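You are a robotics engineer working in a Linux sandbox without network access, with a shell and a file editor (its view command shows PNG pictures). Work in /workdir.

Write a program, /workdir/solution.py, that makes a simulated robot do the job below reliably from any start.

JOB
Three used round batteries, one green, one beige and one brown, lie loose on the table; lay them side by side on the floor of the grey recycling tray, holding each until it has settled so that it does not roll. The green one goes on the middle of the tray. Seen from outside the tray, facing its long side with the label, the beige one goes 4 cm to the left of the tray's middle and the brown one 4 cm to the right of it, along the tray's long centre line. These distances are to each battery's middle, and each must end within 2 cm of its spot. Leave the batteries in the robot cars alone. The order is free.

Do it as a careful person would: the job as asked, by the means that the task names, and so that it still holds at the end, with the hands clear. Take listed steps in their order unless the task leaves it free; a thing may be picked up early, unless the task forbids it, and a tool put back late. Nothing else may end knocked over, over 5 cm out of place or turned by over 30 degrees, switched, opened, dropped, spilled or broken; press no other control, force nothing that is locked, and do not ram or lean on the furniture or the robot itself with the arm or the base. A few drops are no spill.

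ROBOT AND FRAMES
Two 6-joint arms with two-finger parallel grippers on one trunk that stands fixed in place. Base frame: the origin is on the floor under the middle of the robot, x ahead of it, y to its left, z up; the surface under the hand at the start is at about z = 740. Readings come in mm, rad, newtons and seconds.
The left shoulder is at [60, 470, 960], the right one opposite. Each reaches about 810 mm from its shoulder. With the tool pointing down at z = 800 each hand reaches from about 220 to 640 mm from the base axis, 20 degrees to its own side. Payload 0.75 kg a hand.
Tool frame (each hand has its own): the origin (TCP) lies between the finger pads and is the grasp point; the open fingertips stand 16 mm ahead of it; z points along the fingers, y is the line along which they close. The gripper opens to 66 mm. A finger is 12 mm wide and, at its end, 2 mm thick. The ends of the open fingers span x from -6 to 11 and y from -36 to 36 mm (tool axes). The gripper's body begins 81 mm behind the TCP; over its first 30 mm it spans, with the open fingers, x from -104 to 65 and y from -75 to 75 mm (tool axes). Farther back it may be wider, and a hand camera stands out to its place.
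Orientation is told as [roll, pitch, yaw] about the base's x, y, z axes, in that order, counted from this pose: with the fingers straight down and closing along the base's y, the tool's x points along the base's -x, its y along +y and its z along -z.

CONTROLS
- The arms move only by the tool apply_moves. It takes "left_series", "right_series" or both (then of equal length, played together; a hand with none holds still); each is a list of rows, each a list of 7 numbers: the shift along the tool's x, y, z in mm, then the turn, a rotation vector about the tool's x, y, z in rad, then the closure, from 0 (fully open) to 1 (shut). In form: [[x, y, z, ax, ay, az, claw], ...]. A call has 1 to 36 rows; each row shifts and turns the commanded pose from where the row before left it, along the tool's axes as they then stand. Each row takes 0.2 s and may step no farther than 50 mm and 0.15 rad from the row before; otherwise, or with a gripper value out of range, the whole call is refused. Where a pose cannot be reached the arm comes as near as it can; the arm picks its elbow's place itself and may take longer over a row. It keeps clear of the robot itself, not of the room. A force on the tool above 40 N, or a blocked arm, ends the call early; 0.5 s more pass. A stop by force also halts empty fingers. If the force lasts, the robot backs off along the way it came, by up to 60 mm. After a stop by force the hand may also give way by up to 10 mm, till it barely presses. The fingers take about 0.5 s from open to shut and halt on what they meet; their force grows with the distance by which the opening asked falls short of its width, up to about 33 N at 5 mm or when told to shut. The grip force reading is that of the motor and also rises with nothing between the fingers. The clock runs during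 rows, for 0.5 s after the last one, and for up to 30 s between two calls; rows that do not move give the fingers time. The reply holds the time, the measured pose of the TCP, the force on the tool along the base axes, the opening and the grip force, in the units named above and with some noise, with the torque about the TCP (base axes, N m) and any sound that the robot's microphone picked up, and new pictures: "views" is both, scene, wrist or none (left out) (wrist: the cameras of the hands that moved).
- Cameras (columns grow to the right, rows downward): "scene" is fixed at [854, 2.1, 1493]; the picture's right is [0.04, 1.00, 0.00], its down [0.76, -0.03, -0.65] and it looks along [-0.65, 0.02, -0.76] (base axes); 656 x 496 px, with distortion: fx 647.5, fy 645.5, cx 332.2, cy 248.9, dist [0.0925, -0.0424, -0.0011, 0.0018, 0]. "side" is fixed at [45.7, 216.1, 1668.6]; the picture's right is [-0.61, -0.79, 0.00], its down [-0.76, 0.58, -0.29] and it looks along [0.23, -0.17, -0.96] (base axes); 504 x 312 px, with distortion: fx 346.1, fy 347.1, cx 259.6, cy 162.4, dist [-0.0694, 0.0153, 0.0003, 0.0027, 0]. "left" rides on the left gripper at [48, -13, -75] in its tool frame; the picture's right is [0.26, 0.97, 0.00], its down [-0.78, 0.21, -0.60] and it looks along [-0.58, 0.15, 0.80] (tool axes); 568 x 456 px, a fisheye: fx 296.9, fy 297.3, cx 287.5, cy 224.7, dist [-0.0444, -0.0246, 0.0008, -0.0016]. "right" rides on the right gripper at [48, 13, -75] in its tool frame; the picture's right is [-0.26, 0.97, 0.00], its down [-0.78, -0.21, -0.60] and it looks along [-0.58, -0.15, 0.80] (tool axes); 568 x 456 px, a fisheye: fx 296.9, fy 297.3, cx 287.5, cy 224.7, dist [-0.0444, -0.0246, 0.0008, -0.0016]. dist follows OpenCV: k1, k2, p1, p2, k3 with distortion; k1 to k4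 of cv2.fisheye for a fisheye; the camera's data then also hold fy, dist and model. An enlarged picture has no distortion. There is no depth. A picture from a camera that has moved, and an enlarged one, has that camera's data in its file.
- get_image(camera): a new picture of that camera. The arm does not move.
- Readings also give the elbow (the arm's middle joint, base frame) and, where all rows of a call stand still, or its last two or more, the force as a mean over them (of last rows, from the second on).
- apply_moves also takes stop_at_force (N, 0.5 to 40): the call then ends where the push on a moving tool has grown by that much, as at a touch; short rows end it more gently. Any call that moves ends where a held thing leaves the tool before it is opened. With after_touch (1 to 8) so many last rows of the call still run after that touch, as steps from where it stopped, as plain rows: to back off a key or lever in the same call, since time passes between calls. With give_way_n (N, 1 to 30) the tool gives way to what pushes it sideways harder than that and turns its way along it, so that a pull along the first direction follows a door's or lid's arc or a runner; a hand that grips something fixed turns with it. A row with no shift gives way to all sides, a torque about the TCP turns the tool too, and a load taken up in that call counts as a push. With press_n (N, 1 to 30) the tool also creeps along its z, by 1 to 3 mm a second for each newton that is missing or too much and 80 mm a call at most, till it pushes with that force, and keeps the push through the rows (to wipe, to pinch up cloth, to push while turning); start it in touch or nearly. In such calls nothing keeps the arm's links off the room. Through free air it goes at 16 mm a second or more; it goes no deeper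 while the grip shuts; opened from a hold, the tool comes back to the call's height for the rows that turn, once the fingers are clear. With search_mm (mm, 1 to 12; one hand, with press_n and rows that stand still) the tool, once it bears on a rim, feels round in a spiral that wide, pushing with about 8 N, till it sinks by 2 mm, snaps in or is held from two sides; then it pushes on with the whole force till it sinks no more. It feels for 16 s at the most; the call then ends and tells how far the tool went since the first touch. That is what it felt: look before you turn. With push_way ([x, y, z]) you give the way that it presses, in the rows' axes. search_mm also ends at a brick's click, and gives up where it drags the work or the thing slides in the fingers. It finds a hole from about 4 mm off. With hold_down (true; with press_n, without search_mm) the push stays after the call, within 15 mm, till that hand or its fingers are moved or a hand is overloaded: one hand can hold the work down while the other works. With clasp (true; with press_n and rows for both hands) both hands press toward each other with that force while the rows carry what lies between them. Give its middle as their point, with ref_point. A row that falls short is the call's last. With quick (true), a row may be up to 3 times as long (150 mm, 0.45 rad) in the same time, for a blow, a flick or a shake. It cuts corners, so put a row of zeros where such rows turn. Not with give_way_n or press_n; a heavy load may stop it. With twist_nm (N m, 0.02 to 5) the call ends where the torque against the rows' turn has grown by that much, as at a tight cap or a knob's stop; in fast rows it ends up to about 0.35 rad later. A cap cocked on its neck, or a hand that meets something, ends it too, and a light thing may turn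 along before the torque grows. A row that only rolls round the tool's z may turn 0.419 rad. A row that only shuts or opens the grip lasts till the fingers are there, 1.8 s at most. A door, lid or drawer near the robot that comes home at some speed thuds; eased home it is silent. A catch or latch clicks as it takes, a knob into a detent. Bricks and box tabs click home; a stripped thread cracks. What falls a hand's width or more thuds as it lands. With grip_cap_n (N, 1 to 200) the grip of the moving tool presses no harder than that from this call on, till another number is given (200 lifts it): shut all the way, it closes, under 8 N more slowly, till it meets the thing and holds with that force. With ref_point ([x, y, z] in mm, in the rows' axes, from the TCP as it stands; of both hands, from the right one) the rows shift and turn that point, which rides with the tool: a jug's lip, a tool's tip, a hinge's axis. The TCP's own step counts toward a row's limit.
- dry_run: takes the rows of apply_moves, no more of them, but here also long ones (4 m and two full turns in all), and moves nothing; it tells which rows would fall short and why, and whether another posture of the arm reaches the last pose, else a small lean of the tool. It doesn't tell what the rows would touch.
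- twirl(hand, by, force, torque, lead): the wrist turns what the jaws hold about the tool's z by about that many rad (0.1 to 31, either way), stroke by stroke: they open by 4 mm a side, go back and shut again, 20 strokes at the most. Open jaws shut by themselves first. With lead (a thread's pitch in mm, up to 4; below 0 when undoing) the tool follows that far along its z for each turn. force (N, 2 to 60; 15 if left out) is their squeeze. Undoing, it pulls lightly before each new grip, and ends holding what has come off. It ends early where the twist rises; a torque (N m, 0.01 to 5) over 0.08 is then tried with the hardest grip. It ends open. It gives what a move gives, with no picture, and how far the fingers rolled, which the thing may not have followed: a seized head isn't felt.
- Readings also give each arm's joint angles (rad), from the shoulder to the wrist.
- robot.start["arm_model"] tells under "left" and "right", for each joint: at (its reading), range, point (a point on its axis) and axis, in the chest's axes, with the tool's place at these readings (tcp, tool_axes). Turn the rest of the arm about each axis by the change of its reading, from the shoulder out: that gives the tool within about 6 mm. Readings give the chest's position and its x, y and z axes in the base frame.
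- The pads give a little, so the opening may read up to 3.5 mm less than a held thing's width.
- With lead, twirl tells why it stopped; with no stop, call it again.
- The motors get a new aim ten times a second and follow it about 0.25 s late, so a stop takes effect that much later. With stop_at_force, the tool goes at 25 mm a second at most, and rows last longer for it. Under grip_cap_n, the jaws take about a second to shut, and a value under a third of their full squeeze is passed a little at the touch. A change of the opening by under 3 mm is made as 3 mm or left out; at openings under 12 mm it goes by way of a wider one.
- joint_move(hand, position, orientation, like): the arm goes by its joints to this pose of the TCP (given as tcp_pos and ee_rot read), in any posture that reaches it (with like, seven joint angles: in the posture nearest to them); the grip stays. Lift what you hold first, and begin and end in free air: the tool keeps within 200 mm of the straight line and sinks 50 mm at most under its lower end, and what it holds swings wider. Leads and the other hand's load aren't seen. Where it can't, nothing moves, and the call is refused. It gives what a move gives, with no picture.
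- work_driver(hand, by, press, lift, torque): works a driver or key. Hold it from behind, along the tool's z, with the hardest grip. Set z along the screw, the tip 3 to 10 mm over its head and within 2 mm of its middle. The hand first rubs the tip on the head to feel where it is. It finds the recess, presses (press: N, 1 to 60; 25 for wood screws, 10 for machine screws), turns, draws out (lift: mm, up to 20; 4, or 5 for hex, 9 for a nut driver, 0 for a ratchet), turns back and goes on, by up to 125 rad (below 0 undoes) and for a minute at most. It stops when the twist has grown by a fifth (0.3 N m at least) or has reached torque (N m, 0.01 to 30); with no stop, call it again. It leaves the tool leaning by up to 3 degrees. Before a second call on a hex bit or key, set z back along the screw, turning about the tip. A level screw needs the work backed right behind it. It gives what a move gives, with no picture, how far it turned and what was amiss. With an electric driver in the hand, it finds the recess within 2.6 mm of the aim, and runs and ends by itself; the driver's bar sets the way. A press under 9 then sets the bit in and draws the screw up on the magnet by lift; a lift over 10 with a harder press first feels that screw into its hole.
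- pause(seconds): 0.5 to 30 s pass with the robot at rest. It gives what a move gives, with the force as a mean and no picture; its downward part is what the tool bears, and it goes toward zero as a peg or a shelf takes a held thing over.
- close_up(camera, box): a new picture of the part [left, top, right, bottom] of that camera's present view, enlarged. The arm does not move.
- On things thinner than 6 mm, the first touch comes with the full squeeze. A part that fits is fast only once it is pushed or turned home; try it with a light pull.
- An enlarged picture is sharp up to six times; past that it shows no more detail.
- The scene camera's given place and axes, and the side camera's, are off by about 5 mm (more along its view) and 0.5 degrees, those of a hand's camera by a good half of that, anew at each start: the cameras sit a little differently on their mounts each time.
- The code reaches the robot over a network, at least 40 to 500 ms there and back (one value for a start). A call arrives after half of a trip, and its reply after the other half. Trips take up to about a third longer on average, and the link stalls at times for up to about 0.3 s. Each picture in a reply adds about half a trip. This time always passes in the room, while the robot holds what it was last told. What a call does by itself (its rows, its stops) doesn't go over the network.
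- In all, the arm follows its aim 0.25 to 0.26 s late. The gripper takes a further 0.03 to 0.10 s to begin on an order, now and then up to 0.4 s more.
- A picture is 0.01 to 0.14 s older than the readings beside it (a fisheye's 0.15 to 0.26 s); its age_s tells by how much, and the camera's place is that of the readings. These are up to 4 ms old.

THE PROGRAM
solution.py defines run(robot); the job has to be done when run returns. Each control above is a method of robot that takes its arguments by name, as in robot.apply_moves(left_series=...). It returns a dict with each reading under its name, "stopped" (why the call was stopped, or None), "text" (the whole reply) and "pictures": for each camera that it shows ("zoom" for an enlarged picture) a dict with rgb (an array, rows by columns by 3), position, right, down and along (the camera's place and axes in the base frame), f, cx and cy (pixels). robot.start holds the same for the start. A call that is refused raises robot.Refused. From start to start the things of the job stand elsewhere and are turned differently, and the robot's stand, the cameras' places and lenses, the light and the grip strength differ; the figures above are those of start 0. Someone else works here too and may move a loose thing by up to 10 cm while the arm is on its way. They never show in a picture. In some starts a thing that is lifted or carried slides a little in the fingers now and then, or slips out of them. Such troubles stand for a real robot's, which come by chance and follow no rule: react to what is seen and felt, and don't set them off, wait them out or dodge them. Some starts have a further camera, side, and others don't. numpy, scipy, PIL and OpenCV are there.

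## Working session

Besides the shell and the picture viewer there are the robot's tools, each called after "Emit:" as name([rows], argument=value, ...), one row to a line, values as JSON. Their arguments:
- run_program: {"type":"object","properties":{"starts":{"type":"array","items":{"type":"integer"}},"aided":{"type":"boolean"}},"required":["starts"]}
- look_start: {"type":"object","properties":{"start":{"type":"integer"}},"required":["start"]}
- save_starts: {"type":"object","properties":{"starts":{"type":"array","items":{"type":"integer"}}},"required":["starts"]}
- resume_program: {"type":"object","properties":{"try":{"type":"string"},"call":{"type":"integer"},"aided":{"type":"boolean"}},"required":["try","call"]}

Start 0 reads:
t: 0.0
left_tcp_pos: [366.9, 199.7, 1000.4]
left_ee_rot: [0.009, 0.01, 0.0]
left_force: [-0.2, 0.0, -0.3]
left_ft_torque: [-0.02, 0.01, 0.02]
left_finger_gap: 66.0
left_gripper_force: 0.0
left_joint angles: [0.721, 0.19, 0.0, 1.525, 0.002, 1.44, 0.719]
left_elbow: [146.0, 394.0, 1243.1]
right_tcp_pos: [321.8, -147.9, 1033.1]
right_ee_rot: [-0.011, 0.008, 0.002]
right_force: [0.0, 0.5, 0.4]
right_ft_torque: [0.01, 0.02, 0.02]
right_finger_gap: 66.0
right_gripper_force: 0.1
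right_joint angles: [0.888, 0.201, 0.0, 1.401, 0.0, 1.553, 0.887]
right_elbow: [134.0, -378.1, 1242.1]
chest position: [-0.0, -0.1, 959.9]
chest axes: [[1.0, -0.0002, 0.0], [0.0002, 1.0, 0.0], [0.0, 0.0, 1.0]]
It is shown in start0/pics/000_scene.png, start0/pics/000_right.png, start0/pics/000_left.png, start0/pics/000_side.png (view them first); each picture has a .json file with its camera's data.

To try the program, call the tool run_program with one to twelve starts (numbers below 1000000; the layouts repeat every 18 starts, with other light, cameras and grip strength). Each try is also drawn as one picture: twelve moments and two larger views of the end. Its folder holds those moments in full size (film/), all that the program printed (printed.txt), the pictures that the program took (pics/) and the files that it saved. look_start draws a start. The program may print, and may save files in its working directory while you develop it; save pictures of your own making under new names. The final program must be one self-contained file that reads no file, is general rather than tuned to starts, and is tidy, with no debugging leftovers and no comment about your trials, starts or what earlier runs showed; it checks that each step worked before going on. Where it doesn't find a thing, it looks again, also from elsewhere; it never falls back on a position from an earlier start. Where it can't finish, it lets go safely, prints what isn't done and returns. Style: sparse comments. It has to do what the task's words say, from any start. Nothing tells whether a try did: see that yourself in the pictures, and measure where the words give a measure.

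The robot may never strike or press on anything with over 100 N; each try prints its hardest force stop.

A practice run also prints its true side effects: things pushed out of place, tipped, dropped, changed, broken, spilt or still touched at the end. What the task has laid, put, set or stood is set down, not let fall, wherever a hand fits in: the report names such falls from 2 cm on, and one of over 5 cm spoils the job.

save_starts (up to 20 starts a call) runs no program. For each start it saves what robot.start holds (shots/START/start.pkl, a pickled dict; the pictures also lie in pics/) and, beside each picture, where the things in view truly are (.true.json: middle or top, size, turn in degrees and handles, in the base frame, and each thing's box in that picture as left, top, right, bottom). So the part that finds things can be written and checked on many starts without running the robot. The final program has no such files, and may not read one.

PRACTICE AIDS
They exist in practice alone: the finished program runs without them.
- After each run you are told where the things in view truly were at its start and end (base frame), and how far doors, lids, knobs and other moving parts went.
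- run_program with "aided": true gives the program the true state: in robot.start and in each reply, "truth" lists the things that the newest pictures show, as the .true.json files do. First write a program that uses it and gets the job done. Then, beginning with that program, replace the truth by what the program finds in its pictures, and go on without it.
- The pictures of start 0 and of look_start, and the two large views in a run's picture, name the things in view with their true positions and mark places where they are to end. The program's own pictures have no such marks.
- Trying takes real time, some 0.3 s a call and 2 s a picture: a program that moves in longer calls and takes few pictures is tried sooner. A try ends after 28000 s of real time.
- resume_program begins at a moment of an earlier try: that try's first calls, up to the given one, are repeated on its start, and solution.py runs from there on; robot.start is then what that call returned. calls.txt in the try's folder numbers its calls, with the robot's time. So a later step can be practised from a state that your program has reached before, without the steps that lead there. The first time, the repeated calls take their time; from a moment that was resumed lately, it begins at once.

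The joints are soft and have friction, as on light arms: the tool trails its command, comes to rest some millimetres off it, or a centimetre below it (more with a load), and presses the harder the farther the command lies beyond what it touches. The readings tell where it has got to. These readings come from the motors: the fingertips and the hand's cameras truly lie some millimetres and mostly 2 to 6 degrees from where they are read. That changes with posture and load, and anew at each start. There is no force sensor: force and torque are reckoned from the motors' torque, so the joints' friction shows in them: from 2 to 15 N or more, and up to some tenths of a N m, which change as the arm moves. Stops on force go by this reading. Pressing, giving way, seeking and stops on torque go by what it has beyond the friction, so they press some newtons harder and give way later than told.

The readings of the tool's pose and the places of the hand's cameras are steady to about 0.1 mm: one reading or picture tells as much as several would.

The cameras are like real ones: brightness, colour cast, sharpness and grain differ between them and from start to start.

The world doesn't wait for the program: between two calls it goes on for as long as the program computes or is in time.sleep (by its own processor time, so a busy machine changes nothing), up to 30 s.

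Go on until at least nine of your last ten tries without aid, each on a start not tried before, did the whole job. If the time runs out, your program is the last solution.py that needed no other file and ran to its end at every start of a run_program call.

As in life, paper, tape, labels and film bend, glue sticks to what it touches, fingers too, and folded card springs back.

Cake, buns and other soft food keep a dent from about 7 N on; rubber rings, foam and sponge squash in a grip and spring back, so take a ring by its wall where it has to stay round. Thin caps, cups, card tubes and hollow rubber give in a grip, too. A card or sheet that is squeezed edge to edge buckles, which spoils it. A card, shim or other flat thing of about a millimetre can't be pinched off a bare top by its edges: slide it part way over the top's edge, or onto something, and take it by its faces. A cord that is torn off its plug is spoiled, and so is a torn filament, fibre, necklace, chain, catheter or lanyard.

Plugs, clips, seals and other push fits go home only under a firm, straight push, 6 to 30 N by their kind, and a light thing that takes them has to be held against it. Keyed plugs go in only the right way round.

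```bash
cd /workdir; ls -laR . | head -50; for f in start0/pics/*.json; do echo $f; cat $f; echo; done; nproc; python3 -c "import cv2, scipy, numpy; print(cv2.__version__, scipy.__version__, numpy.__version__)"
```

```text
.:
total 16
drwxr-xr-x  4 agent agent 4096 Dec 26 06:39 .
drwxr-xr-x 22 root  root  4096 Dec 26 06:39 ..
drwxr-xr-x  2 agent agent 4096 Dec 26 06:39 pics
drwxr-xr-x  3 agent agent 4096 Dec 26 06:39 start0

./pics:
total 8
drwxr-xr-x 2 agent agent 4096 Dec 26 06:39 .
drwxr-xr-x 4 agent agent 4096 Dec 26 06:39 ..

./start0:
total 12
drwxr-xr-x 3 agent agent 4096 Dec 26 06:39 .
drwxr-xr-x 4 agent agent 4096 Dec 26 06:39 ..
drwxr-xr-x 2 agent agent 4096 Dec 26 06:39 pics

./start0/pics:
total 1424
drwxr-xr-x 2 agent agent   4096 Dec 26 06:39 .
drwxr-xr-x 3 agent agent   4096 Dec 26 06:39 ..
-rw-r--r-- 1 agent agent    274 Jan  1  1970 000_left.json
-rw-r--r-- 1 agent agent 367721 Jan  1  1970 000_left.png
-rw-r--r-- 1 agent agent    277 Jan  1  1970 000_right.json
-rw-r--r-- 1 agent agent 400088 Jan  1  1970 000_right.png
-rw-r--r-- 1 agent agent    272 Jan  1  1970 000_scene.json
-rw-r--r-- 1 agent agent 408590 Jan  1  1970 000_scene.png
-rw-r--r-- 1 agent agent    272 Jan  1  1970 000_side.json
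-rw-r--r-- 1 agent agent 251444 Jan  1  1970 000_side.png
start0/pics/000_left.json
{"position": [319.3, 185.7, 1076.2], "right": [-0.2541, 0.9672, 0.0104], "down": [0.7827, 0.1994, 0.5896], "along": [0.5681, 0.1579, -0.8076], "f": 296.9, "cx": 287.5, "cy": 224.7, "fy": 297.3, "dist": [-0.0444, -0.0246, 0.0008, -0.0016], "model": "fisheye", "age_s": 0.206}
start0/pics/000_right.json
{"position": [273.3, -133.9, 1108.1], "right": [0.2557, 0.9666, -0.0133], "down": [0.7806, -0.1983, 0.5928], "along": [0.5703, -0.1619, -0.8053], "f": 296.9, "cx": 287.5, "cy": 224.7, "fy": 297.3, "dist": [-0.0444, -0.0246, 0.0008, -0.0016], "model": "fisheye", "age_s": 0.238}
start0/pics/000_scene.json
{"position": [854.0, 2.1, 1493.0], "right": [0.0378, 0.9993, 0.0], "down": [0.7602, -0.0287, -0.6491], "along": [-0.6486, 0.0245, -0.7607], "f": 647.5, "cx": 332.2, "cy": 248.9, "fy": 645.5, "dist": [0.0925, -0.0424, -0.0011, 0.0018, 0], "model": "radial", "age_s": 0.033}
start0/pics/000_side.json
{"position": [45.7, 216.1, 1668.6], "right": [-0.6086, -0.7935, 0.0], "down": [-0.7602, 0.583, -0.2869], "along": [0.2276, -0.1746, -0.958], "f": 346.1, "cx": 259.6, "cy": 162.4, "fy": 347.1, "dist": [-0.0694, 0.0153, 0.0003, 0.0027, 0], "model": "radial", "age_s": 0.031}
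2
4.12.0 1.16.1 2.3.5
```

View /workdir/start0/pics/000_scene.png

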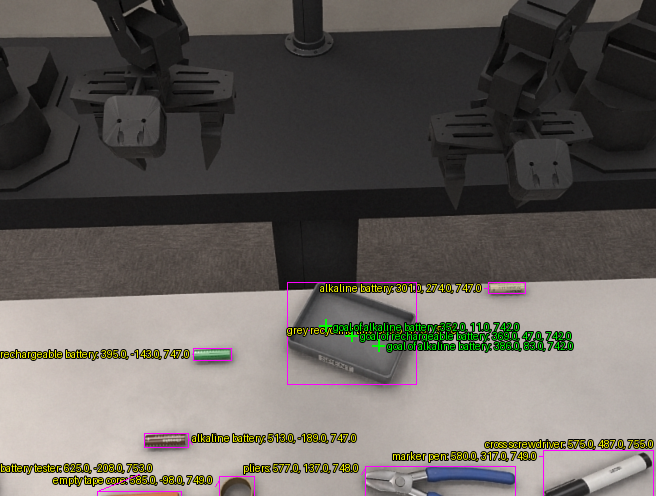

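View /workdir/start0/pics/000_right.png

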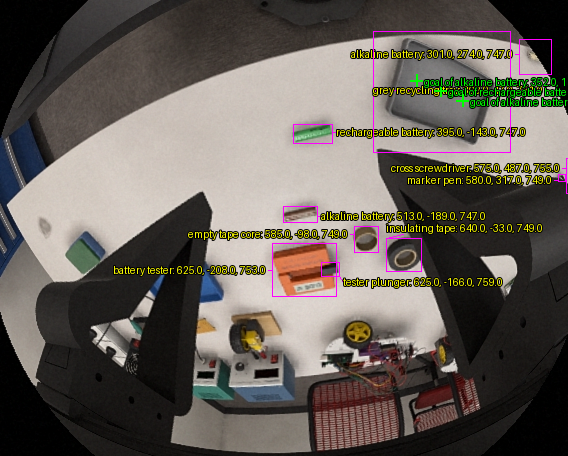

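View /workdir/start0/pics/000_left.png

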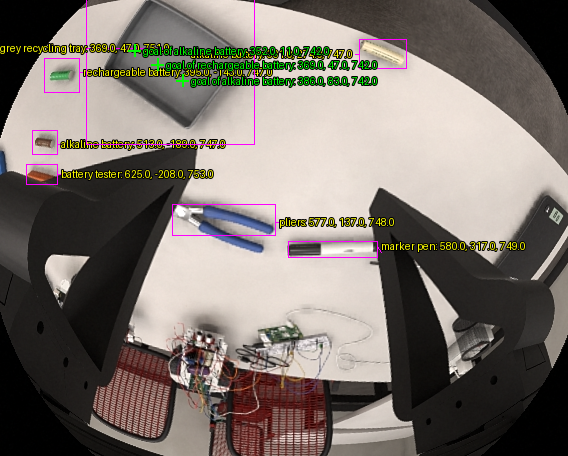

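View /workdir/start0/pics/000_side.png

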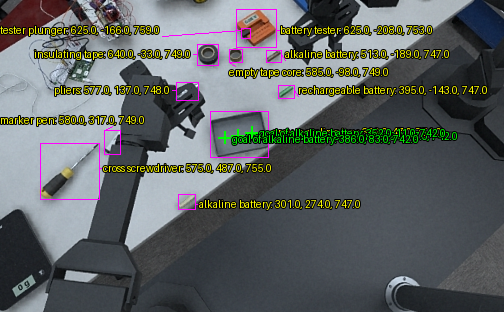

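Emit:
save_starts(starts=[0,1,2,3,4,5,6,7,8,9,10,11,12,13,14,15,16,17])

```text
shots/0: start.pkl, pics/000_scene.true.json, pics/000_right.true.json, pics/000_left.true.json, pics/000_side.true.json
shots/1: start.pkl, pics/000_scene.true.json, pics/000_right.true.json, pics/000_left.true.json, pics/000_side.true.json
shots/2: start.pkl, pics/000_scene.true.json, pics/000_right.true.json, pics/000_left.true.json, pics/000_side.true.json
shots/3: start.pkl, pics/000_scene.true.json, pics/000_right.true.json, pics/000_left.true.json, pics/000_side.true.json
shots/4: start.pkl, pics/000_scene.true.json, pics/000_right.true.json, pics/000_left.true.json, pics/000_side.true.json
shots/5: start.pkl, pics/000_scene.true.json, pics/000_right.true.json, pics/000_left.true.json, pics/000_side.true.json
shots/6: start.pkl, pics/000_scene.true.json, pics/000_right.true.json, pics/000_left.true.json, pics/000_side.true.json
shots/7: start.pkl, pics/000_scene.true.json, pics/000_right.true.json, pics/000_left.true.json, pics/000_side.true.json
shots/8: start.pkl, pics/000_scene.true.json, pics/000_right.true.json, pics/000_left.true.json, pics/000_side.true.json
shots/9: start.pkl, pics/000_scene.true.json, pics/000_right.true.json, pics/000_left.true.json, pics/000_side.true.json
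shots/10: start.pkl, pics/000_scene.true.json, pics/000_right.true.json, pics/000_left.true.json, pics/000_side.true.json
shots/11: start.pkl, pics/000_scene.true.json, pics/000_right.true.json, pics/000_left.true.json, pics/000_side.true.json
shots/12: start.pkl, pics/000_scene.true.json, pics/000_right.true.json, pics/000_left.true.json, pics/000_side.true.json
shots/13: start.pkl, pics/000_scene.true.json, pics/000_right.true.json, pics/000_left.true.json, pics/000_side.true.json
shots/14: start.pkl, pics/000_scene.true.json, pics/000_right.true.json, pics/000_left.true.json, pics/000_side.true.json
shots/15: start.pkl, pics/000_scene.true.json, pics/000_right.true.json, pics/000_left.true.json, pics/000_side.true.json
shots/16: start.pkl, pics/000_scene.true.json, pics/000_right.true.json, pics/000_left.true.json, pics/000_side.true.json
shots/17: start.pkl, pics/000_scene.true.json, pics/000_right.true.json, pics/000_left.true.json, pics/000_side.true.json
```

```bash
cd /workdir; ls -R shots/0 shots/1; cat shots/0/pics/000_scene.true.json; python3 -c "
import pickle
d=pickle.load(open('shots/0/start.pkl','rb'))
for k,v in d.items():
    if k=='pictures':
        for c,p in v.items(): print(c,{a:(b if a!='rgb' else b.shape) for a,b in p.items()})
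    else: print(k,':',v)
"
```

```text
shots/0:
pics
start.pkl

shots/0/pics:
000_left.json
000_left.png
000_left.true.json
000_right.json
000_right.png
000_right.true.json
000_scene.json
000_scene.png
000_scene.true.json
000_side.json
000_side.png
000_side.true.json

shots/1:
pics
start.pkl

shots/1/pics:
000_left.json
000_left.png
000_left.true.json
000_right.json
000_right.png
000_right.true.json
000_scene.json
000_scene.png
000_scene.true.json
000_side.json
000_side.png
000_side.true.json
{"time_s": 0.0, "things": [{"name": "rechargeable battery", "centre": [395.0, -143.0, 747.0], "size": [50.0, 14.0, 14.0], "yaw": -90.0, "tilt": 0, "foot_top_z": [740.0, 754.0], "box": [193, 348, 231, 360]}, {"name": "grey recycling tray floor", "top": [369.0, 47.0, 742.0], "size": [136.0, 96.0], "yaw": 64.0}, {"name": "alkaline battery", "centre": [301.0, 274.0, 747.0], "size": [50.0, 14.0, 14.0], "yaw": -90.0, "tilt": 0, "foot_top_z": [740.0, 754.0], "box": [488, 282, 525, 293]}, {"name": "alkaline battery", "centre": [513.0, -189.0, 747.0], "size": [50.0, 14.0, 14.0], "yaw": -90.0, "tilt": 0, "foot_top_z": [740.0, 754.0], "box": [144, 433, 188, 447]}, {"name": "grey recycling tray", "centre": [369.0, 47.0, 751.0], "size": [150.0, 110.0, 22.0], "yaw": 64.0, "tilt": 0, "foot_top_z": [740.0, 762.0], "box": [287, 282, 416, 384]}, {"name": "pliers", "centre": [577.0, 137.0, 748.0], "size": [173.0, 40.0, 16.0], "yaw": -98.0, "tilt": 1, "foot_top_z": [738.0, 757.0], "handles": [[591.0, 176.0, 747.0]], "box": [365, 466, 515, 496]}, {"name": "marker pen", "centre": [580.0, 317.0, 749.0], "size": [135.0, 20.0, 18.0], "yaw": -70.0, "tilt": 0, "foot_top_z": [740.0, 758.0], "box": [543, 450, 653, 507]}, {"name": "empty tape core", "centre": [585.0, -98.0, 749.0], "size": [38.0, 38.0, 19.0], "yaw":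 -90.0, "tilt": 0, "foot_top_z": [740.0, 759.0], "box": [219, 476, 254, 503]}, {"name": "tester plunger", "centre": [625.0, -166.0, 759.0], "handles": [[625.0, -152.0, 760.0]], "moves": "slides", "axis": [0.0, -1.0, 0.0], "now": -0.0, "shut_open": [0.0, 8.0]}, {"name": "battery tester", "centre": [625.0, -208.0, 753.0], "size": [90.0, 90.0, 26.0], "yaw": -90.0, "tilt": 0, "foot_top_z": [740.0, 766.0], "box": [97, 491, 181, 504]}, {"name": "insulating tape", "centre": [640.0, -33.0, 749.0], "size": [62.0, 62.0, 19.0], "yaw": -90.0, "tilt": 0, "foot_top_z": [740.0, 759.0]}, {"name": "cross screwdriver", "centre": [575.0, 487.0, 755.0], "size": [204.0, 34.0, 31.0], "yaw": -78.0, "tilt": 0, "foot_top_z": [740.0, 771.0], "handles": [[563.0, 542.0, 755.0]], "box": [663, 488, 671, 495]}]}stopped : None
text : t: 0.0
left_tcp_pos: [366.9, 199.7, 1000.4]
left_ee_rot: [0.009, 0.01, 0.0]
left_force: [-0.2, 0.0, -0.3]
left_ft_torque: [-0.02, 0.01, 0.02]
left_finger_gap: 66.0
left_gripper_force: 0.0
left_joint angles: [0.721, 0.19, 0.0, 1.525, 0.002, 1.44, 0.719]
left_elbow: [146.0, 394.0, 1243.1]
right_tcp_pos: [321.8, -147.9, 1033.1]
right_ee_rot: [-0.011, 0.008, 0.002]
right_force: [0.0, 0.5, 0.4]
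right_ft_torque: [0.01, 0.02, 0.02]
right_finger_gap: 66.0
right_gripper_force: 0.1
right_joint angles: [0.888, 0.201, 0.0, 1.401, 0.0, 1.553, 0.887]
right_elbow: [134.0, -378.1, 1242.1]
chest position: [-0.0, -0.1, 959.9]
chest axes: [[1.0, -0.0002, 0.0], [0.0002, 1.0, 0.0], [0.0, 0.0, 1.0]]
t : 0.0
left_tcp_pos : [366.9, 199.7, 1000.4]
left_ee_rot : [0.009, 0.01, 0.0]
left_force : [-0.2, 0.0, -0.3]
left_ft_torque : [-0.02, 0.01, 0.02]
left_finger_gap : 66.0
left_gripper_force : 0.0
left_joint angles : [0.721, 0.19, 0.0, 1.525, 0.002, 1.44, 0.719]
left_elbow : [146.0, 394.0, 1243.1]
right_tcp_pos : [321.8, -147.9, 1033.1]
right_ee_rot : [-0.011, 0.008, 0.002]
right_force : [0.0, 0.5, 0.4]
right_ft_torque : [0.01, 0.02, 0.02]
right_finger_gap : 66.0
right_gripper_force : 0.1
right_joint angles : [0.888, 0.201, 0.0, 1.401, 0.0, 1.553, 0.887]
right_elbow : [134.0, -378.1, 1242.1]
chest position : [-0.0, -0.1, 959.9]
chest axes : [[1.0, -0.0002, 0.0], [0.0002, 1.0, 0.0], [0.0, 0.0, 1.0]]
scene {'position': array([ 854. ,    2.1, 1493. ]), 'right': array([0.0378, 0.9993, 0.    ]), 'down': array([ 0.7602, -0.0287, -0.6491]), 'along': array([-0.6486,  0.0245, -0.7607]), 'f': 647.5, 'cx': 332.2, 'cy': 248.9, 'fy': 645.5, 'dist': array([ 0.0925, -0.0424, -0.0011,  0.0018,  0.    ]), 'model': 'radial', 'age_s': 0.033, 'rgb': (496, 656, 3)}
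right {'position': array([ 273.3, -133.9, 1108.1]), 'right': array([ 0.2557,  0.9666, -0.0133]), 'down': array([ 0.7806, -0.1983,  0.5928]), 'along': array([ 0.5703, -0.1619, -0.8053]), 'f': 296.9, 'cx': 287.5, 'cy': 224.7, 'fy': 297.3, 'dist': array([-0.0444, -0.0246,  0.0008, -0.0016]), 'model': 'fisheye', 'age_s': 0.238, 'rgb': (456, 568, 3)}
left {'position': array([ 319.3,  185.7, 1076.2]), 'right': array([-0.2541,  0.9672,  0.0104]), 'down': array([0.7827, 0.1994, 0.5896]), 'along': array([ 0.5681,  0.1579, -0.8076]), 'f': 296.9, 'cx': 287.5, 'cy': 224.7, 'fy': 297.3, 'dist': array([-0.0444, -0.0246,  0.0008, -0.0016]), 'model': 'fisheye', 'age_s': 0.206, 'rgb': (456, 568, 3)}
side {'position': array([  45.7,  216.1, 1668.6]), 'right': array([-0.6086, -0.7935,  0.    ]), 'down': array([-0.7602,  0.583 , -0.2869]), 'along': array([ 0.2276, -0.1746, -0.958 ]), 'f': 346.1, 'cx': 259.6, 'cy': 162.4, 'fy': 347.1, 'dist': array([-0.0694,  0.0153,  0.0003,  0.0027,  0.    ]), 'model': 'radial', 'age_s': 0.031, 'rgb': (312, 504, 3)}
arm_model : {'left': {'at': [0.72134, 0.18954, 0.0, 1.52612, 0.00175, 1.44007, 0.7196], 'range': [[-3.05433, 3.05433], [-1.81514, 1.22173], [0.0, 0.0], [0.03491, 3.10669], [-3.05433, 3.05433], [-1.8326, 2.19911], [-3.05433, 3.05433]], 'point': [[60.0, 470.0, -48.0], [60.0, 470.0, 0.0], [60.0, 470.0, 0.0], [146.4, 394.1, 283.4], [295.0, 263.4, 254.6], [369.3, 198.0, 240.1], [368.1, 198.9, 135.4]], 'axis': [[0.0, 0.0, -1.0], [0.6604, 0.751, 0.0], [0.0, 0.0, 0.0], [0.6604, 0.751, 0.0], [-0.7431, 0.6534, 0.1443], [0.6602, 0.7511, -0.0017], [0.0117, -0.008, 0.9999]], 'slides': [False, False, False, False, False, False, False], 'tcp': [367.0, 199.6, 40.4], 'tool_axes': [[-0.9999, 0.0006, 0.0109], [0.0007, 1.0, 0.008], [-0.0109, 0.008, -0.9999]]}, 'right':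 {'at': [0.88837, 0.20001, 0.0, 1.40202, -0.00035, 1.55369, 0.8861], 'range': [[-3.05433, 3.05433], [-1.81514, 1.22173], [0.0, 0.0], [0.03491, 3.10669], [-3.05433, 3.05433], [-1.8326, 2.19911], [-3.05433, 3.05433]], 'point': [[60.0, -470.0, -48.1], [60.0, -470.0, 0.0], [60.0, -470.0, 0.0], [134.4, -378.4, 282.2], [260.5, -223.3, 275.9], [323.5, -145.7, 272.8], [322.6, -146.9, 168.1]], 'axis': [[0.0, 0.0, 1.0], [-0.7761, 0.6306, 0.0], [0.0, 0.0, 0.0], [-0.7761, 0.6306, 0.0], [0.6303, 0.7757, -0.0313], [-0.7761, 0.6306, -0.0004], [-0.0086, -0.0112, -0.9999]], 'slides': [False, False, False, False, False, False, False], 'tcp': [321.8, -148.0, 73.1], 'tool_axes': [[-1.0, -0.0015, 0.0079], [-0.0016, 0.9999, -0.0112], [-0.0078, -0.0112, -0.9999]]}}
```

```bash
cd /workdir; cat > ov.py <<'E'
import json,pickle,glob,sys,numpy as np,cv2
def truth(s):
    T={}
    for f in sorted(glob.glob(f'shots/{s}/pics/*.true.json')):
        for t in json.load(open(f))['things']:
            key=(t['name'],tuple(t.get('centre',t.get('top',[]))))
            T[key]=t
    return list(T.values())
if __name__=='__main__':
  for s in range(18):
    d=pickle.load(open(f'shots/{s}/start.pkl','rb'))
    print('==',s,list(d['pictures']),d['left_tcp_pos'],d['right_tcp_pos'],d['pictures']['scene']['position'],d['pictures']['scene']['along'],d['pictures']['scene']['rgb'].shape,d['pictures']['scene']['f'])
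    for t in truth(s):
        if 'batter' in t['name'] and 'tester' not in t['name'] or t['name']=='grey recycling tray': print('   ',t['name'],t['centre'],t['size'],t['yaw'])
    print('     others',[(t['name'],t['centre'][:2]) for t in truth(s) if not('batter' in t['name'] and 'tester' not in t['name'] or 'tray' in t['name'])])
  for k in range(3):
    ims=[]
    for s in range(6*k,6*k+6):
        im=cv2.imread(f'shots/{s}/pics/000_scene.png'); im=cv2.resize(im,(656,496)); cv2.putText(im,str(s),(10,30),0,1,(0,255,255),2); ims.append(im)
    cv2.imwrite(f'/tmp/m{k}.png',np.vstack([np.hstack(ims[:3]),np.hstack(ims[3:])]))
E
python3 ov.py
```

```text
== 0 ['scene', 'right', 'left', 'side'] [366.9, 199.7, 1000.4] [321.8, -147.9, 1033.1] [ 854.     2.1 1493. ] [-0.6486  0.0245 -0.7607] (496, 656, 3) 647.5
    rechargeable battery [395.0, -143.0, 747.0] [50.0, 14.0, 14.0] -90.0
    alkaline battery [301.0, 274.0, 747.0] [50.0, 14.0, 14.0] -90.0
    alkaline battery [513.0, -189.0, 747.0] [50.0, 14.0, 14.0] -90.0
    grey recycling tray [369.0, 47.0, 751.0] [150.0, 110.0, 22.0] 64.0
     others [('pliers', [577.0, 137.0]), ('marker pen', [580.0, 317.0]), ('empty tape core', [585.0, -98.0]), ('tester plunger', [625.0, -166.0]), ('battery tester', [625.0, -208.0]), ('insulating tape', [640.0, -33.0]), ('cross screwdriver', [575.0, 487.0])]
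== 1 ['scene', 'right', 'left', 'side'] [378.3, 241.0, 976.5] [284.6, -52.2, 937.0] [ 734.3  365.3 1481.7] [-0.5776 -0.3019 -0.7585] (496, 656, 3) 560.7
    rechargeable battery [319.0, -101.0, 747.0] [50.0, 14.0, 14.0] -90.0
    alkaline battery [403.0, 361.0, 747.0] [50.0, 14.0, 14.0] -90.0
    alkaline battery [458.0, -60.0, 747.0] [50.0, 14.0, 14.0] -90.0
    grey recycling tray [349.0, 39.0, 751.0] [150.0, 110.0, 22.0] -172.0
     others [('marker pen', [530.0, 244.0]), ('pliers', [527.0, 64.0]), ('cross screwdriver', [525.0, 414.0]), ('empty tape core', [535.0, -171.0]), ('insulating tape', [590.0, -106.0]), ('tester plunger', [575.0, -239.0]), ('battery tester', [575.0, -281.0]), ('computer power plug', [751.0, 263.0])]
== 2 ['scene', 'right', 'left', 'side'] [399.9, 120.8, 951.1] [367.3, -200.6, 1003.6] [ 376.1  606.1 1256.1] [-0.2348 -0.7931 -0.5619] (496, 656, 3) 646.6
    rechargeable battery [290.0, -167.0, 747.0] [50.0, 14.0, 14.0] -90.0
    alkaline battery [339.0, 169.0, 747.0] [50.0, 14.0, 14.0] -90.0
    alkaline battery [343.0, -218.0, 747.0] [50.0, 14.0, 14.0] -90.0
    grey recycling tray [290.0, 31.0, 751.0] [150.0, 110.0, 22.0] -105.0
    blue battery tray [555.0, -500.0, 751.0] [150.0, 110.0, 22.0] -90.0
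     others [('pliers', [423.0, 30.0]), ('marker pen', [426.0, 210.0]), ('empty tape core', [431.0, -205.0]), ('tester plunger', [471.0, -273.0]), ('insulating tape', [486.0, -140.0]), ('battery tester', [471.0, -315.0]), ('cross screwdriver', [421.0, 380.0]), ('distance sensor', [793.0, 101.0]), ('computer power plug', [751.0, 262.0]), ('jumper wire', [829.0, 73.0])]
== 3 ['scene', 'right', 'left', 'side'] [322.5, 146.4, 1030.7] [358.3, -215.8, 978.8] [1006.2  455.7 1810.2] [-0.5768 -0.314  -0.7541] (496, 656, 3) 663.6
    rechargeable battery [360.0, -193.0, 747.0] [50.0, 14.0, 14.0] -90.0
    alkaline battery [390.0, 365.0, 747.0] [50.0, 14.0, 14.0] -90.0
    alkaline battery [516.0, -234.0, 747.0] [50.0, 14.0, 14.0] -90.0
    grey recycling tray [352.0, -24.0, 751.0] [150.0, 110.0, 22.0] 15.0
    blue battery tray [555.0, -450.0, 751.0] [150.0, 110.0, 22.0] -90.0
     others [('empty tape core', [574.0, -155.0]), ('tester plunger', [614.0, -223.0]), ('battery tester', [614.0, -265.0]), ('pliers', [566.0, 80.0]), ('insulating tape', [629.0, -90.0]), ('marker pen', [569.0, 260.0]), ('test wheel', [705.0, -376.0])]
== 4 ['scene', 'right', 'left', 'side'] [383.8, 164.7, 935.8] [402.1, -112.9, 948.4] [ 939.4 -103.1 1327.8] [-0.7875  0.144  -0.5993] (496, 656, 3) 631.1
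    rechargeable battery [439.0, -153.0, 747.0] [50.0, 14.0, 14.0] -90.0
    alkaline battery [319.0, 232.0, 747.0] [50.0, 14.0, 14.0] -90.0
    alkaline battery [488.0, -184.0, 747.0] [50.0, 14.0, 14.0] -90.0
    grey recycling tray [387.0, 110.0, 751.0] [150.0, 110.0, 22.0] -176.0
     others [('empty tape core', [585.0, -145.0]), ('pliers', [577.0, 90.0]), ('marker pen', [580.0, 270.0]), ('tester plunger', [625.0, -213.0]), ('insulating tape', [640.0, -80.0]), ('battery tester', [625.0, -255.0]), ('cross screwdriver', [575.0, 440.0])]
== 5 ['scene', 'right', 'left', 'side'] [386.9, 158.4, 962.0] [328.8, -131.4, 999.7] [ 935.2   76.9 1320.6] [-0.828   0.0127 -0.5605] (496, 656, 3) 629.5
    rechargeable battery [419.0, -114.0, 747.0] [50.0, 14.0, 14.0] -90.0
    alkaline battery [313.0, 357.0, 747.0] [50.0, 14.0, 14.0] -90.0
    alkaline battery [371.0, -202.0, 747.0] [50.0, 14.0, 14.0] -90.0
    grey recycling tray [348.0, 19.0, 751.0] [150.0, 110.0, 22.0] -9.0
     others [('pliers', [481.0, 80.0]), ('marker pen', [484.0, 260.0]), ('empty tape core', [489.0, -155.0]), ('tester plunger', [529.0, -223.0]), ('insulating tape', [544.0, -90.0]), ('battery tester', [529.0, -265.0]), ('cross screwdriver', [479.0, 430.0])]
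== 6 ['scene', 'right', 'left', 'side'] [359.6, 273.2, 1030.2] [351.5, -39.7, 956.6] [ 690.7   55.1 1521.1] [-0.5564  0.0371 -0.8301] (496, 656, 3) 629.5
    rechargeable battery [354.0, -103.0, 747.0] [50.0, 14.0, 14.0] -90.0
    alkaline battery [301.0, 325.0, 747.0] [50.0, 14.0, 14.0] -90.0
    alkaline battery [447.0, 0.0, 747.0] [50.0, 14.0, 14.0] -90.0
    grey recycling tray [342.0, 121.0, 751.0] [150.0, 110.0, 22.0] 157.0
     others [('empty tape core', [485.0, -65.0]), ('tester plunger', [525.0, -133.0]), ('insulating tape', [540.0, 0.0]), ('battery tester', [525.0, -175.0]), ('pliers', [477.0, 170.0]), ('marker pen', [480.0, 350.0]), ('cross screwdriver', [475.0, 520.0]), ('jumper wire', [750.0, -100.0]), ('jumper wire', [752.0, -104.0]), ('drive wheel', [731.0, -139.0]), ('jumper wire', [771.0, -125.0])]
== 7 ['scene', 'right', 'left', 'side'] [321.2, 147.9, 1013.8] [342.0, -89.0, 1010.3] [ 983.4  154.1 1733.6] [-0.6401 -0.1164 -0.7594] (496, 656, 3) 663.6
    rechargeable battery [295.0, -203.0, 747.0] [50.0, 14.0, 14.0] -90.0
    alkaline battery [358.0, 251.0, 747.0] [50.0, 14.0, 14.0] -90.0
    alkaline battery [331.0, -63.0, 747.0] [50.0, 14.0, 14.0] -90.0
    grey recycling tray [364.0, 59.0, 751.0] [150.0, 110.0, 22.0] 173.0
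     others [('empty tape core', [498.0, -155.0]), ('pliers', [490.0, 80.0]), ('insulating tape', [553.0, -90.0]), ('marker pen', [493.0, 260.0]), ('tester plunger', [538.0, -223.0]), ('battery tester', [538.0, -265.0]), ('cross screwdriver', [488.0, 430.0])]
== 8 ['scene', 'right', 'left', 'side'] [381.1, 318.3, 1019.8] [288.0, -28.1, 1002.0] [ 808.7  251.2 1372.6] [-0.7383 -0.2251 -0.6358] (496, 656, 3) 638.2
    rechargeable battery [265.0, -183.0, 747.0] [50.0, 14.0, 14.0] -90.0
    alkaline battery [241.0, 239.0, 747.0] [50.0, 14.0, 14.0] -90.0
    alkaline battery [345.0, -107.0, 747.0] [50.0, 14.0, 14.0] -90.0
    grey recycling tray [341.0, 168.0, 751.0] [150.0, 110.0, 22.0] 5.0
     others [('marker pen', [480.0, 349.0]), ('pliers', [477.0, 169.0]), ('empty tape core', [485.0, -66.0]), ('cross screwdriver', [475.0, 519.0]), ('tester plunger', [525.0, -134.0]), ('insulating tape', [540.0, -1.0]), ('battery tester', [525.0, -176.0]), ('computer power plug', [701.0, 312.0]), ('jumper wire', [771.0, 327.0])]
== 9 ['scene', 'right', 'left', 'side'] [367.3, 200.5, 972.7] [454.6, -714.7, 908.7] [-425.1  296.9 1430.8] [ 0.7384 -0.3648 -0.5672] (496, 656, 3) 639.4
    rechargeable battery [439.0, -106.0, 747.0] [50.0, 14.0, 14.0] -90.0
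    alkaline battery [286.0, 272.0, 747.0] [50.0, 14.0, 14.0] -90.0
    alkaline battery [361.0, -154.0, 747.0] [50.0, 14.0, 14.0] -90.0
    battery charger [570.0, -655.0, 754.0] [88.0, 94.0, 29.0] -90.0
    grey recycling tray [349.0, 135.0, 751.0] [150.0, 110.0, 22.0] 104.0
     others [('charger lid', [574.0, -655.0]), ('sponge', [435.0, -590.0]), ('long socket rail switch', [596.0, -790.0]), ('charger cord', [664.0, -733.0]), ('charger plug', [672.0, -790.0]), ('pliers', [475.0, 130.0]), ('marker pen', [478.0, 310.0]), ('soldering iron', [730.0, -590.0]), ('fan plug', [764.0, -790.0]), ('iron cord', [683.0, -525.0])]
== 10 ['scene', 'right', 'left', 'side'] [349.7, 229.0, 1023.7] [284.1, -54.6, 957.1] [ 780.4  153.5 1392.8] [-0.7558 -0.0724 -0.6508] (496, 656, 3) 626.1
    rechargeable battery [298.0, -141.0, 747.0] [50.0, 14.0, 14.0] -90.0
    alkaline battery [319.0, 337.0, 747.0] [50.0, 14.0, 14.0] -90.0
    alkaline battery [251.0, -70.0, 747.0] [50.0, 14.0, 14.0] -90.0
    grey recycling tray [272.0, 65.0, 751.0] [150.0, 110.0, 22.0] -177.0
     others [('empty tape core', [421.0, -105.0]), ('insulating tape', [476.0, -40.0]), ('tester plunger', [461.0, -173.0]), ('marker pen', [416.0, 310.0]), ('pliers', [413.0, 130.0]), ('battery tester', [461.0, -215.0]), ('cross screwdriver', [411.0, 480.0])]
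== 11 ['scene', 'right', 'left', 'side'] [423.6, 318.3, 951.5] [400.7, -119.4, 953.3] [ 854.3  578.3 1308.7] [-0.6313 -0.5383 -0.5583] (496, 656, 3) 638.7
    rechargeable battery [371.0, -68.0, 747.0] [50.0, 14.0, 14.0] -90.0
    alkaline battery [414.0, 382.0, 747.0] [50.0, 14.0, 14.0] -90.0
    alkaline battery [523.0, -76.0, 747.0] [50.0, 14.0, 14.0] -90.0
    grey recycling tray [419.0, 99.0, 751.0] [150.0, 110.0, 22.0] 133.0
    blue battery tray [555.0, -450.0, 751.0] [150.0, 110.0, 22.0] -90.0
     others [('marker pen', [565.0, 260.0]), ('empty tape core', [570.0, -155.0]), ('cross screwdriver', [560.0, 430.0]), ('tester plunger', [610.0, -223.0]), ('insulating tape', [625.0, -90.0]), ('battery tester', [610.0, -265.0]), ('pliers', [562.0, 80.0]), ('computer power plug', [751.0, 312.0]), ('jumper wire', [802.0, 373.0]), ('drive wheel', [781.0, -139.0])]
== 12 ['scene', 'right', 'left', 'side'] [377.4, 180.8, 999.3] [430.4, -214.4, 947.9] [ -57.2 -467.5 1438.6] [ 0.3791  0.6124 -0.6937] (496, 656, 3) 663.6
    rechargeable battery [363.0, -131.0, 747.0] [50.0, 14.0, 14.0] -90.0
    alkaline battery [411.0, 192.0, 747.0] [50.0, 14.0, 14.0] -90.0
    alkaline battery [361.0, -213.0, 747.0] [50.0, 14.0, 14.0] -90.0
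    grey recycling tray [326.0, 72.0, 751.0] [150.0, 110.0, 22.0] -6.0
    blue battery tray [555.0, -450.0, 751.0] [150.0, 110.0, 22.0] -90.0
     others [('tester plunger', [517.0, -223.0]), ('empty tape core', [477.0, -155.0]), ('battery tester', [517.0, -265.0]), ('insulating tape', [532.0, -90.0]), ('pliers', [469.0, 80.0]), ('marker pen', [472.0, 260.0]), ('test wheel', [705.0, -376.0]), ('motor test rig', [725.0, -350.0]), ('cross screwdriver', [467.0, 430.0]), ('drive wheel', [781.0, -139.0])]
== 13 ['scene', 'right', 'left', 'side'] [446.4, 240.5, 951.6] [333.3, -117.9, 1026.1] [ 922.3 -165.8 1266.5] [-0.7896  0.2712 -0.5504] (496, 656, 3) 628.7
    rechargeable battery [435.0, -147.0, 747.0] [50.0, 14.0, 14.0] -90.0
    alkaline battery [342.0, 268.0, 747.0] [50.0, 14.0, 14.0] -90.0
    alkaline battery [511.0, -20.0, 747.0] [50.0, 14.0, 14.0] -90.0
    grey recycling tray [385.0, 73.0, 751.0] [150.0, 110.0, 22.0] 129.0
     others [('marker pen', [582.0, 310.0]), ('pliers', [579.0, 130.0]), ('cross screwdriver', [577.0, 480.0]), ('empty tape core', [587.0, -105.0]), ('distance sensor', [793.0, 201.0]), ('computer power plug', [751.0, 362.0]), ('tester plunger', [627.0, -173.0]), ('insulating tape', [642.0, -40.0]), ('jumper wire', [829.0, 173.0]), ('wireless module', [822.0, 196.0]), ('battery tester', [627.0, -215.0])]
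== 14 ['scene', 'right', 'left', 'side'] [349.6, 55.7, 976.2] [423.1, -295.2, 946.3] [ 818.  -33. 1438.] [-0.706  -0.0442 -0.7068] (496, 656, 3) 663.6
    rechargeable battery [304.0, -241.0, 747.0] [50.0, 14.0, 14.0] -90.0
    alkaline battery [412.0, 126.0, 747.0] [50.0, 14.0, 14.0] -90.0
    alkaline battery [376.0, -328.0, 747.0] [50.0, 14.0, 14.0] -90.0
    grey recycling tray [318.0, -59.0, 751.0] [150.0, 110.0, 22.0] 128.0
    blue battery tray [505.0, -500.0, 751.0] [150.0, 110.0, 22.0] -90.0
     others [('empty tape core', [485.0, -255.0]), ('tester plunger', [525.0, -323.0]), ('battery tester', [525.0, -365.0]), ('insulating tape', [540.0, -190.0]), ('pliers', [477.0, -20.0]), ('marker pen', [480.0, 160.0]), ('test wheel', [655.0, -426.0]), ('motor test rig', [675.0, -400.0]), ('drive wheel', [731.0, -189.0]), ('test lead', [737.0, -404.0])]
== 15 ['scene', 'right', 'left', 'side'] [344.5, 322.8, 978.8] [285.4, -46.8, 911.8] [ 876.4   94.8 1322.5] [-0.8078  0.0861 -0.5831] (496, 656, 3) 643.8
    rechargeable battery [343.0, -57.0, 747.0] [50.0, 14.0, 14.0] -90.0
    alkaline battery [361.0, 387.0, 747.0] [50.0, 14.0, 14.0] -90.0
    alkaline battery [386.0, -36.0, 747.0] [50.0, 14.0, 14.0] -90.0
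    grey recycling tray [308.0, 139.0, 751.0] [150.0, 110.0, 22.0] -163.0
     others [('empty tape core', [484.0, -105.0]), ('marker pen', [479.0, 310.0]), ('insulating tape', [539.0, -40.0]), ('tester plunger', [524.0, -173.0]), ('pliers', [476.0, 130.0]), ('cross screwdriver', [474.0, 480.0]), ('battery tester', [524.0, -215.0])]
== 16 ['scene', 'right', 'left', 'side'] [436.7, 324.6, 986.1] [285.1, -51.0, 911.7] [ 894.9  -57.1 1325.5] [-0.7789  0.2155 -0.589 ] (496, 656, 3) 641.7
    rechargeable battery [365.0, -78.0, 747.0] [50.0, 14.0, 14.0] -90.0
    alkaline battery [288.0, 444.0, 747.0] [50.0, 14.0, 14.0] -90.0
    alkaline battery [405.0, -38.0, 747.0] [50.0, 14.0, 14.0] -90.0
    grey recycling tray [388.0, 107.0, 751.0] [150.0, 110.0, 22.0] -166.0
     others [('marker pen', [530.0, 378.0]), ('pliers', [527.0, 198.0]), ('empty tape core', [535.0, -37.0]), ('tester plunger', [575.0, -105.0]), ('cross screwdriver', [525.0, 548.0]), ('battery tester', [575.0, -147.0]), ('insulating tape', [590.0, 28.0]), ('computer power plug', [751.0, 362.0]), ('distance sensor', [793.0, 201.0]), ('jumper wire', [821.0, 376.0]), ('single-board computer', [801.0, 357.0])]
== 17 ['scene', 'right', 'left', 'side'] [341.6, 94.1, 1038.9] [366.1, -202.1, 1036.2] [ 623.8 -265.8 1563.4] [-0.4394  0.3305 -0.8353] (496, 656, 3) 462.4
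    rechargeable battery [270.0, -219.0, 747.0] [50.0, 14.0, 14.0] -90.0
    alkaline battery [265.0, 287.0, 747.0] [50.0, 14.0, 14.0] -90.0
    alkaline battery [484.0, -156.0, 747.0] [50.0, 14.0, 14.0] -90.0
    grey recycling tray [337.0, 1.0, 751.0] [150.0, 110.0, 22.0] 40.0
    blue battery tray [505.0, -500.0, 751.0] [150.0, 110.0, 22.0] -90.0
     others [('empty tape core', [485.0, -250.0]), ('marker pen', [480.0, 165.0]), ('insulating tape', [540.0, -185.0]), ('pliers', [477.0, -15.0]), ('tester plunger', [525.0, -318.0]), ('battery tester', [525.0, -360.0]), ('cross screwdriver', [475.0, 335.0]), ('test wheel', [655.0, -426.0]), ('jumper wire', [771.0, -175.0]), ('jumper wire', [775.0, -178.0])]
```

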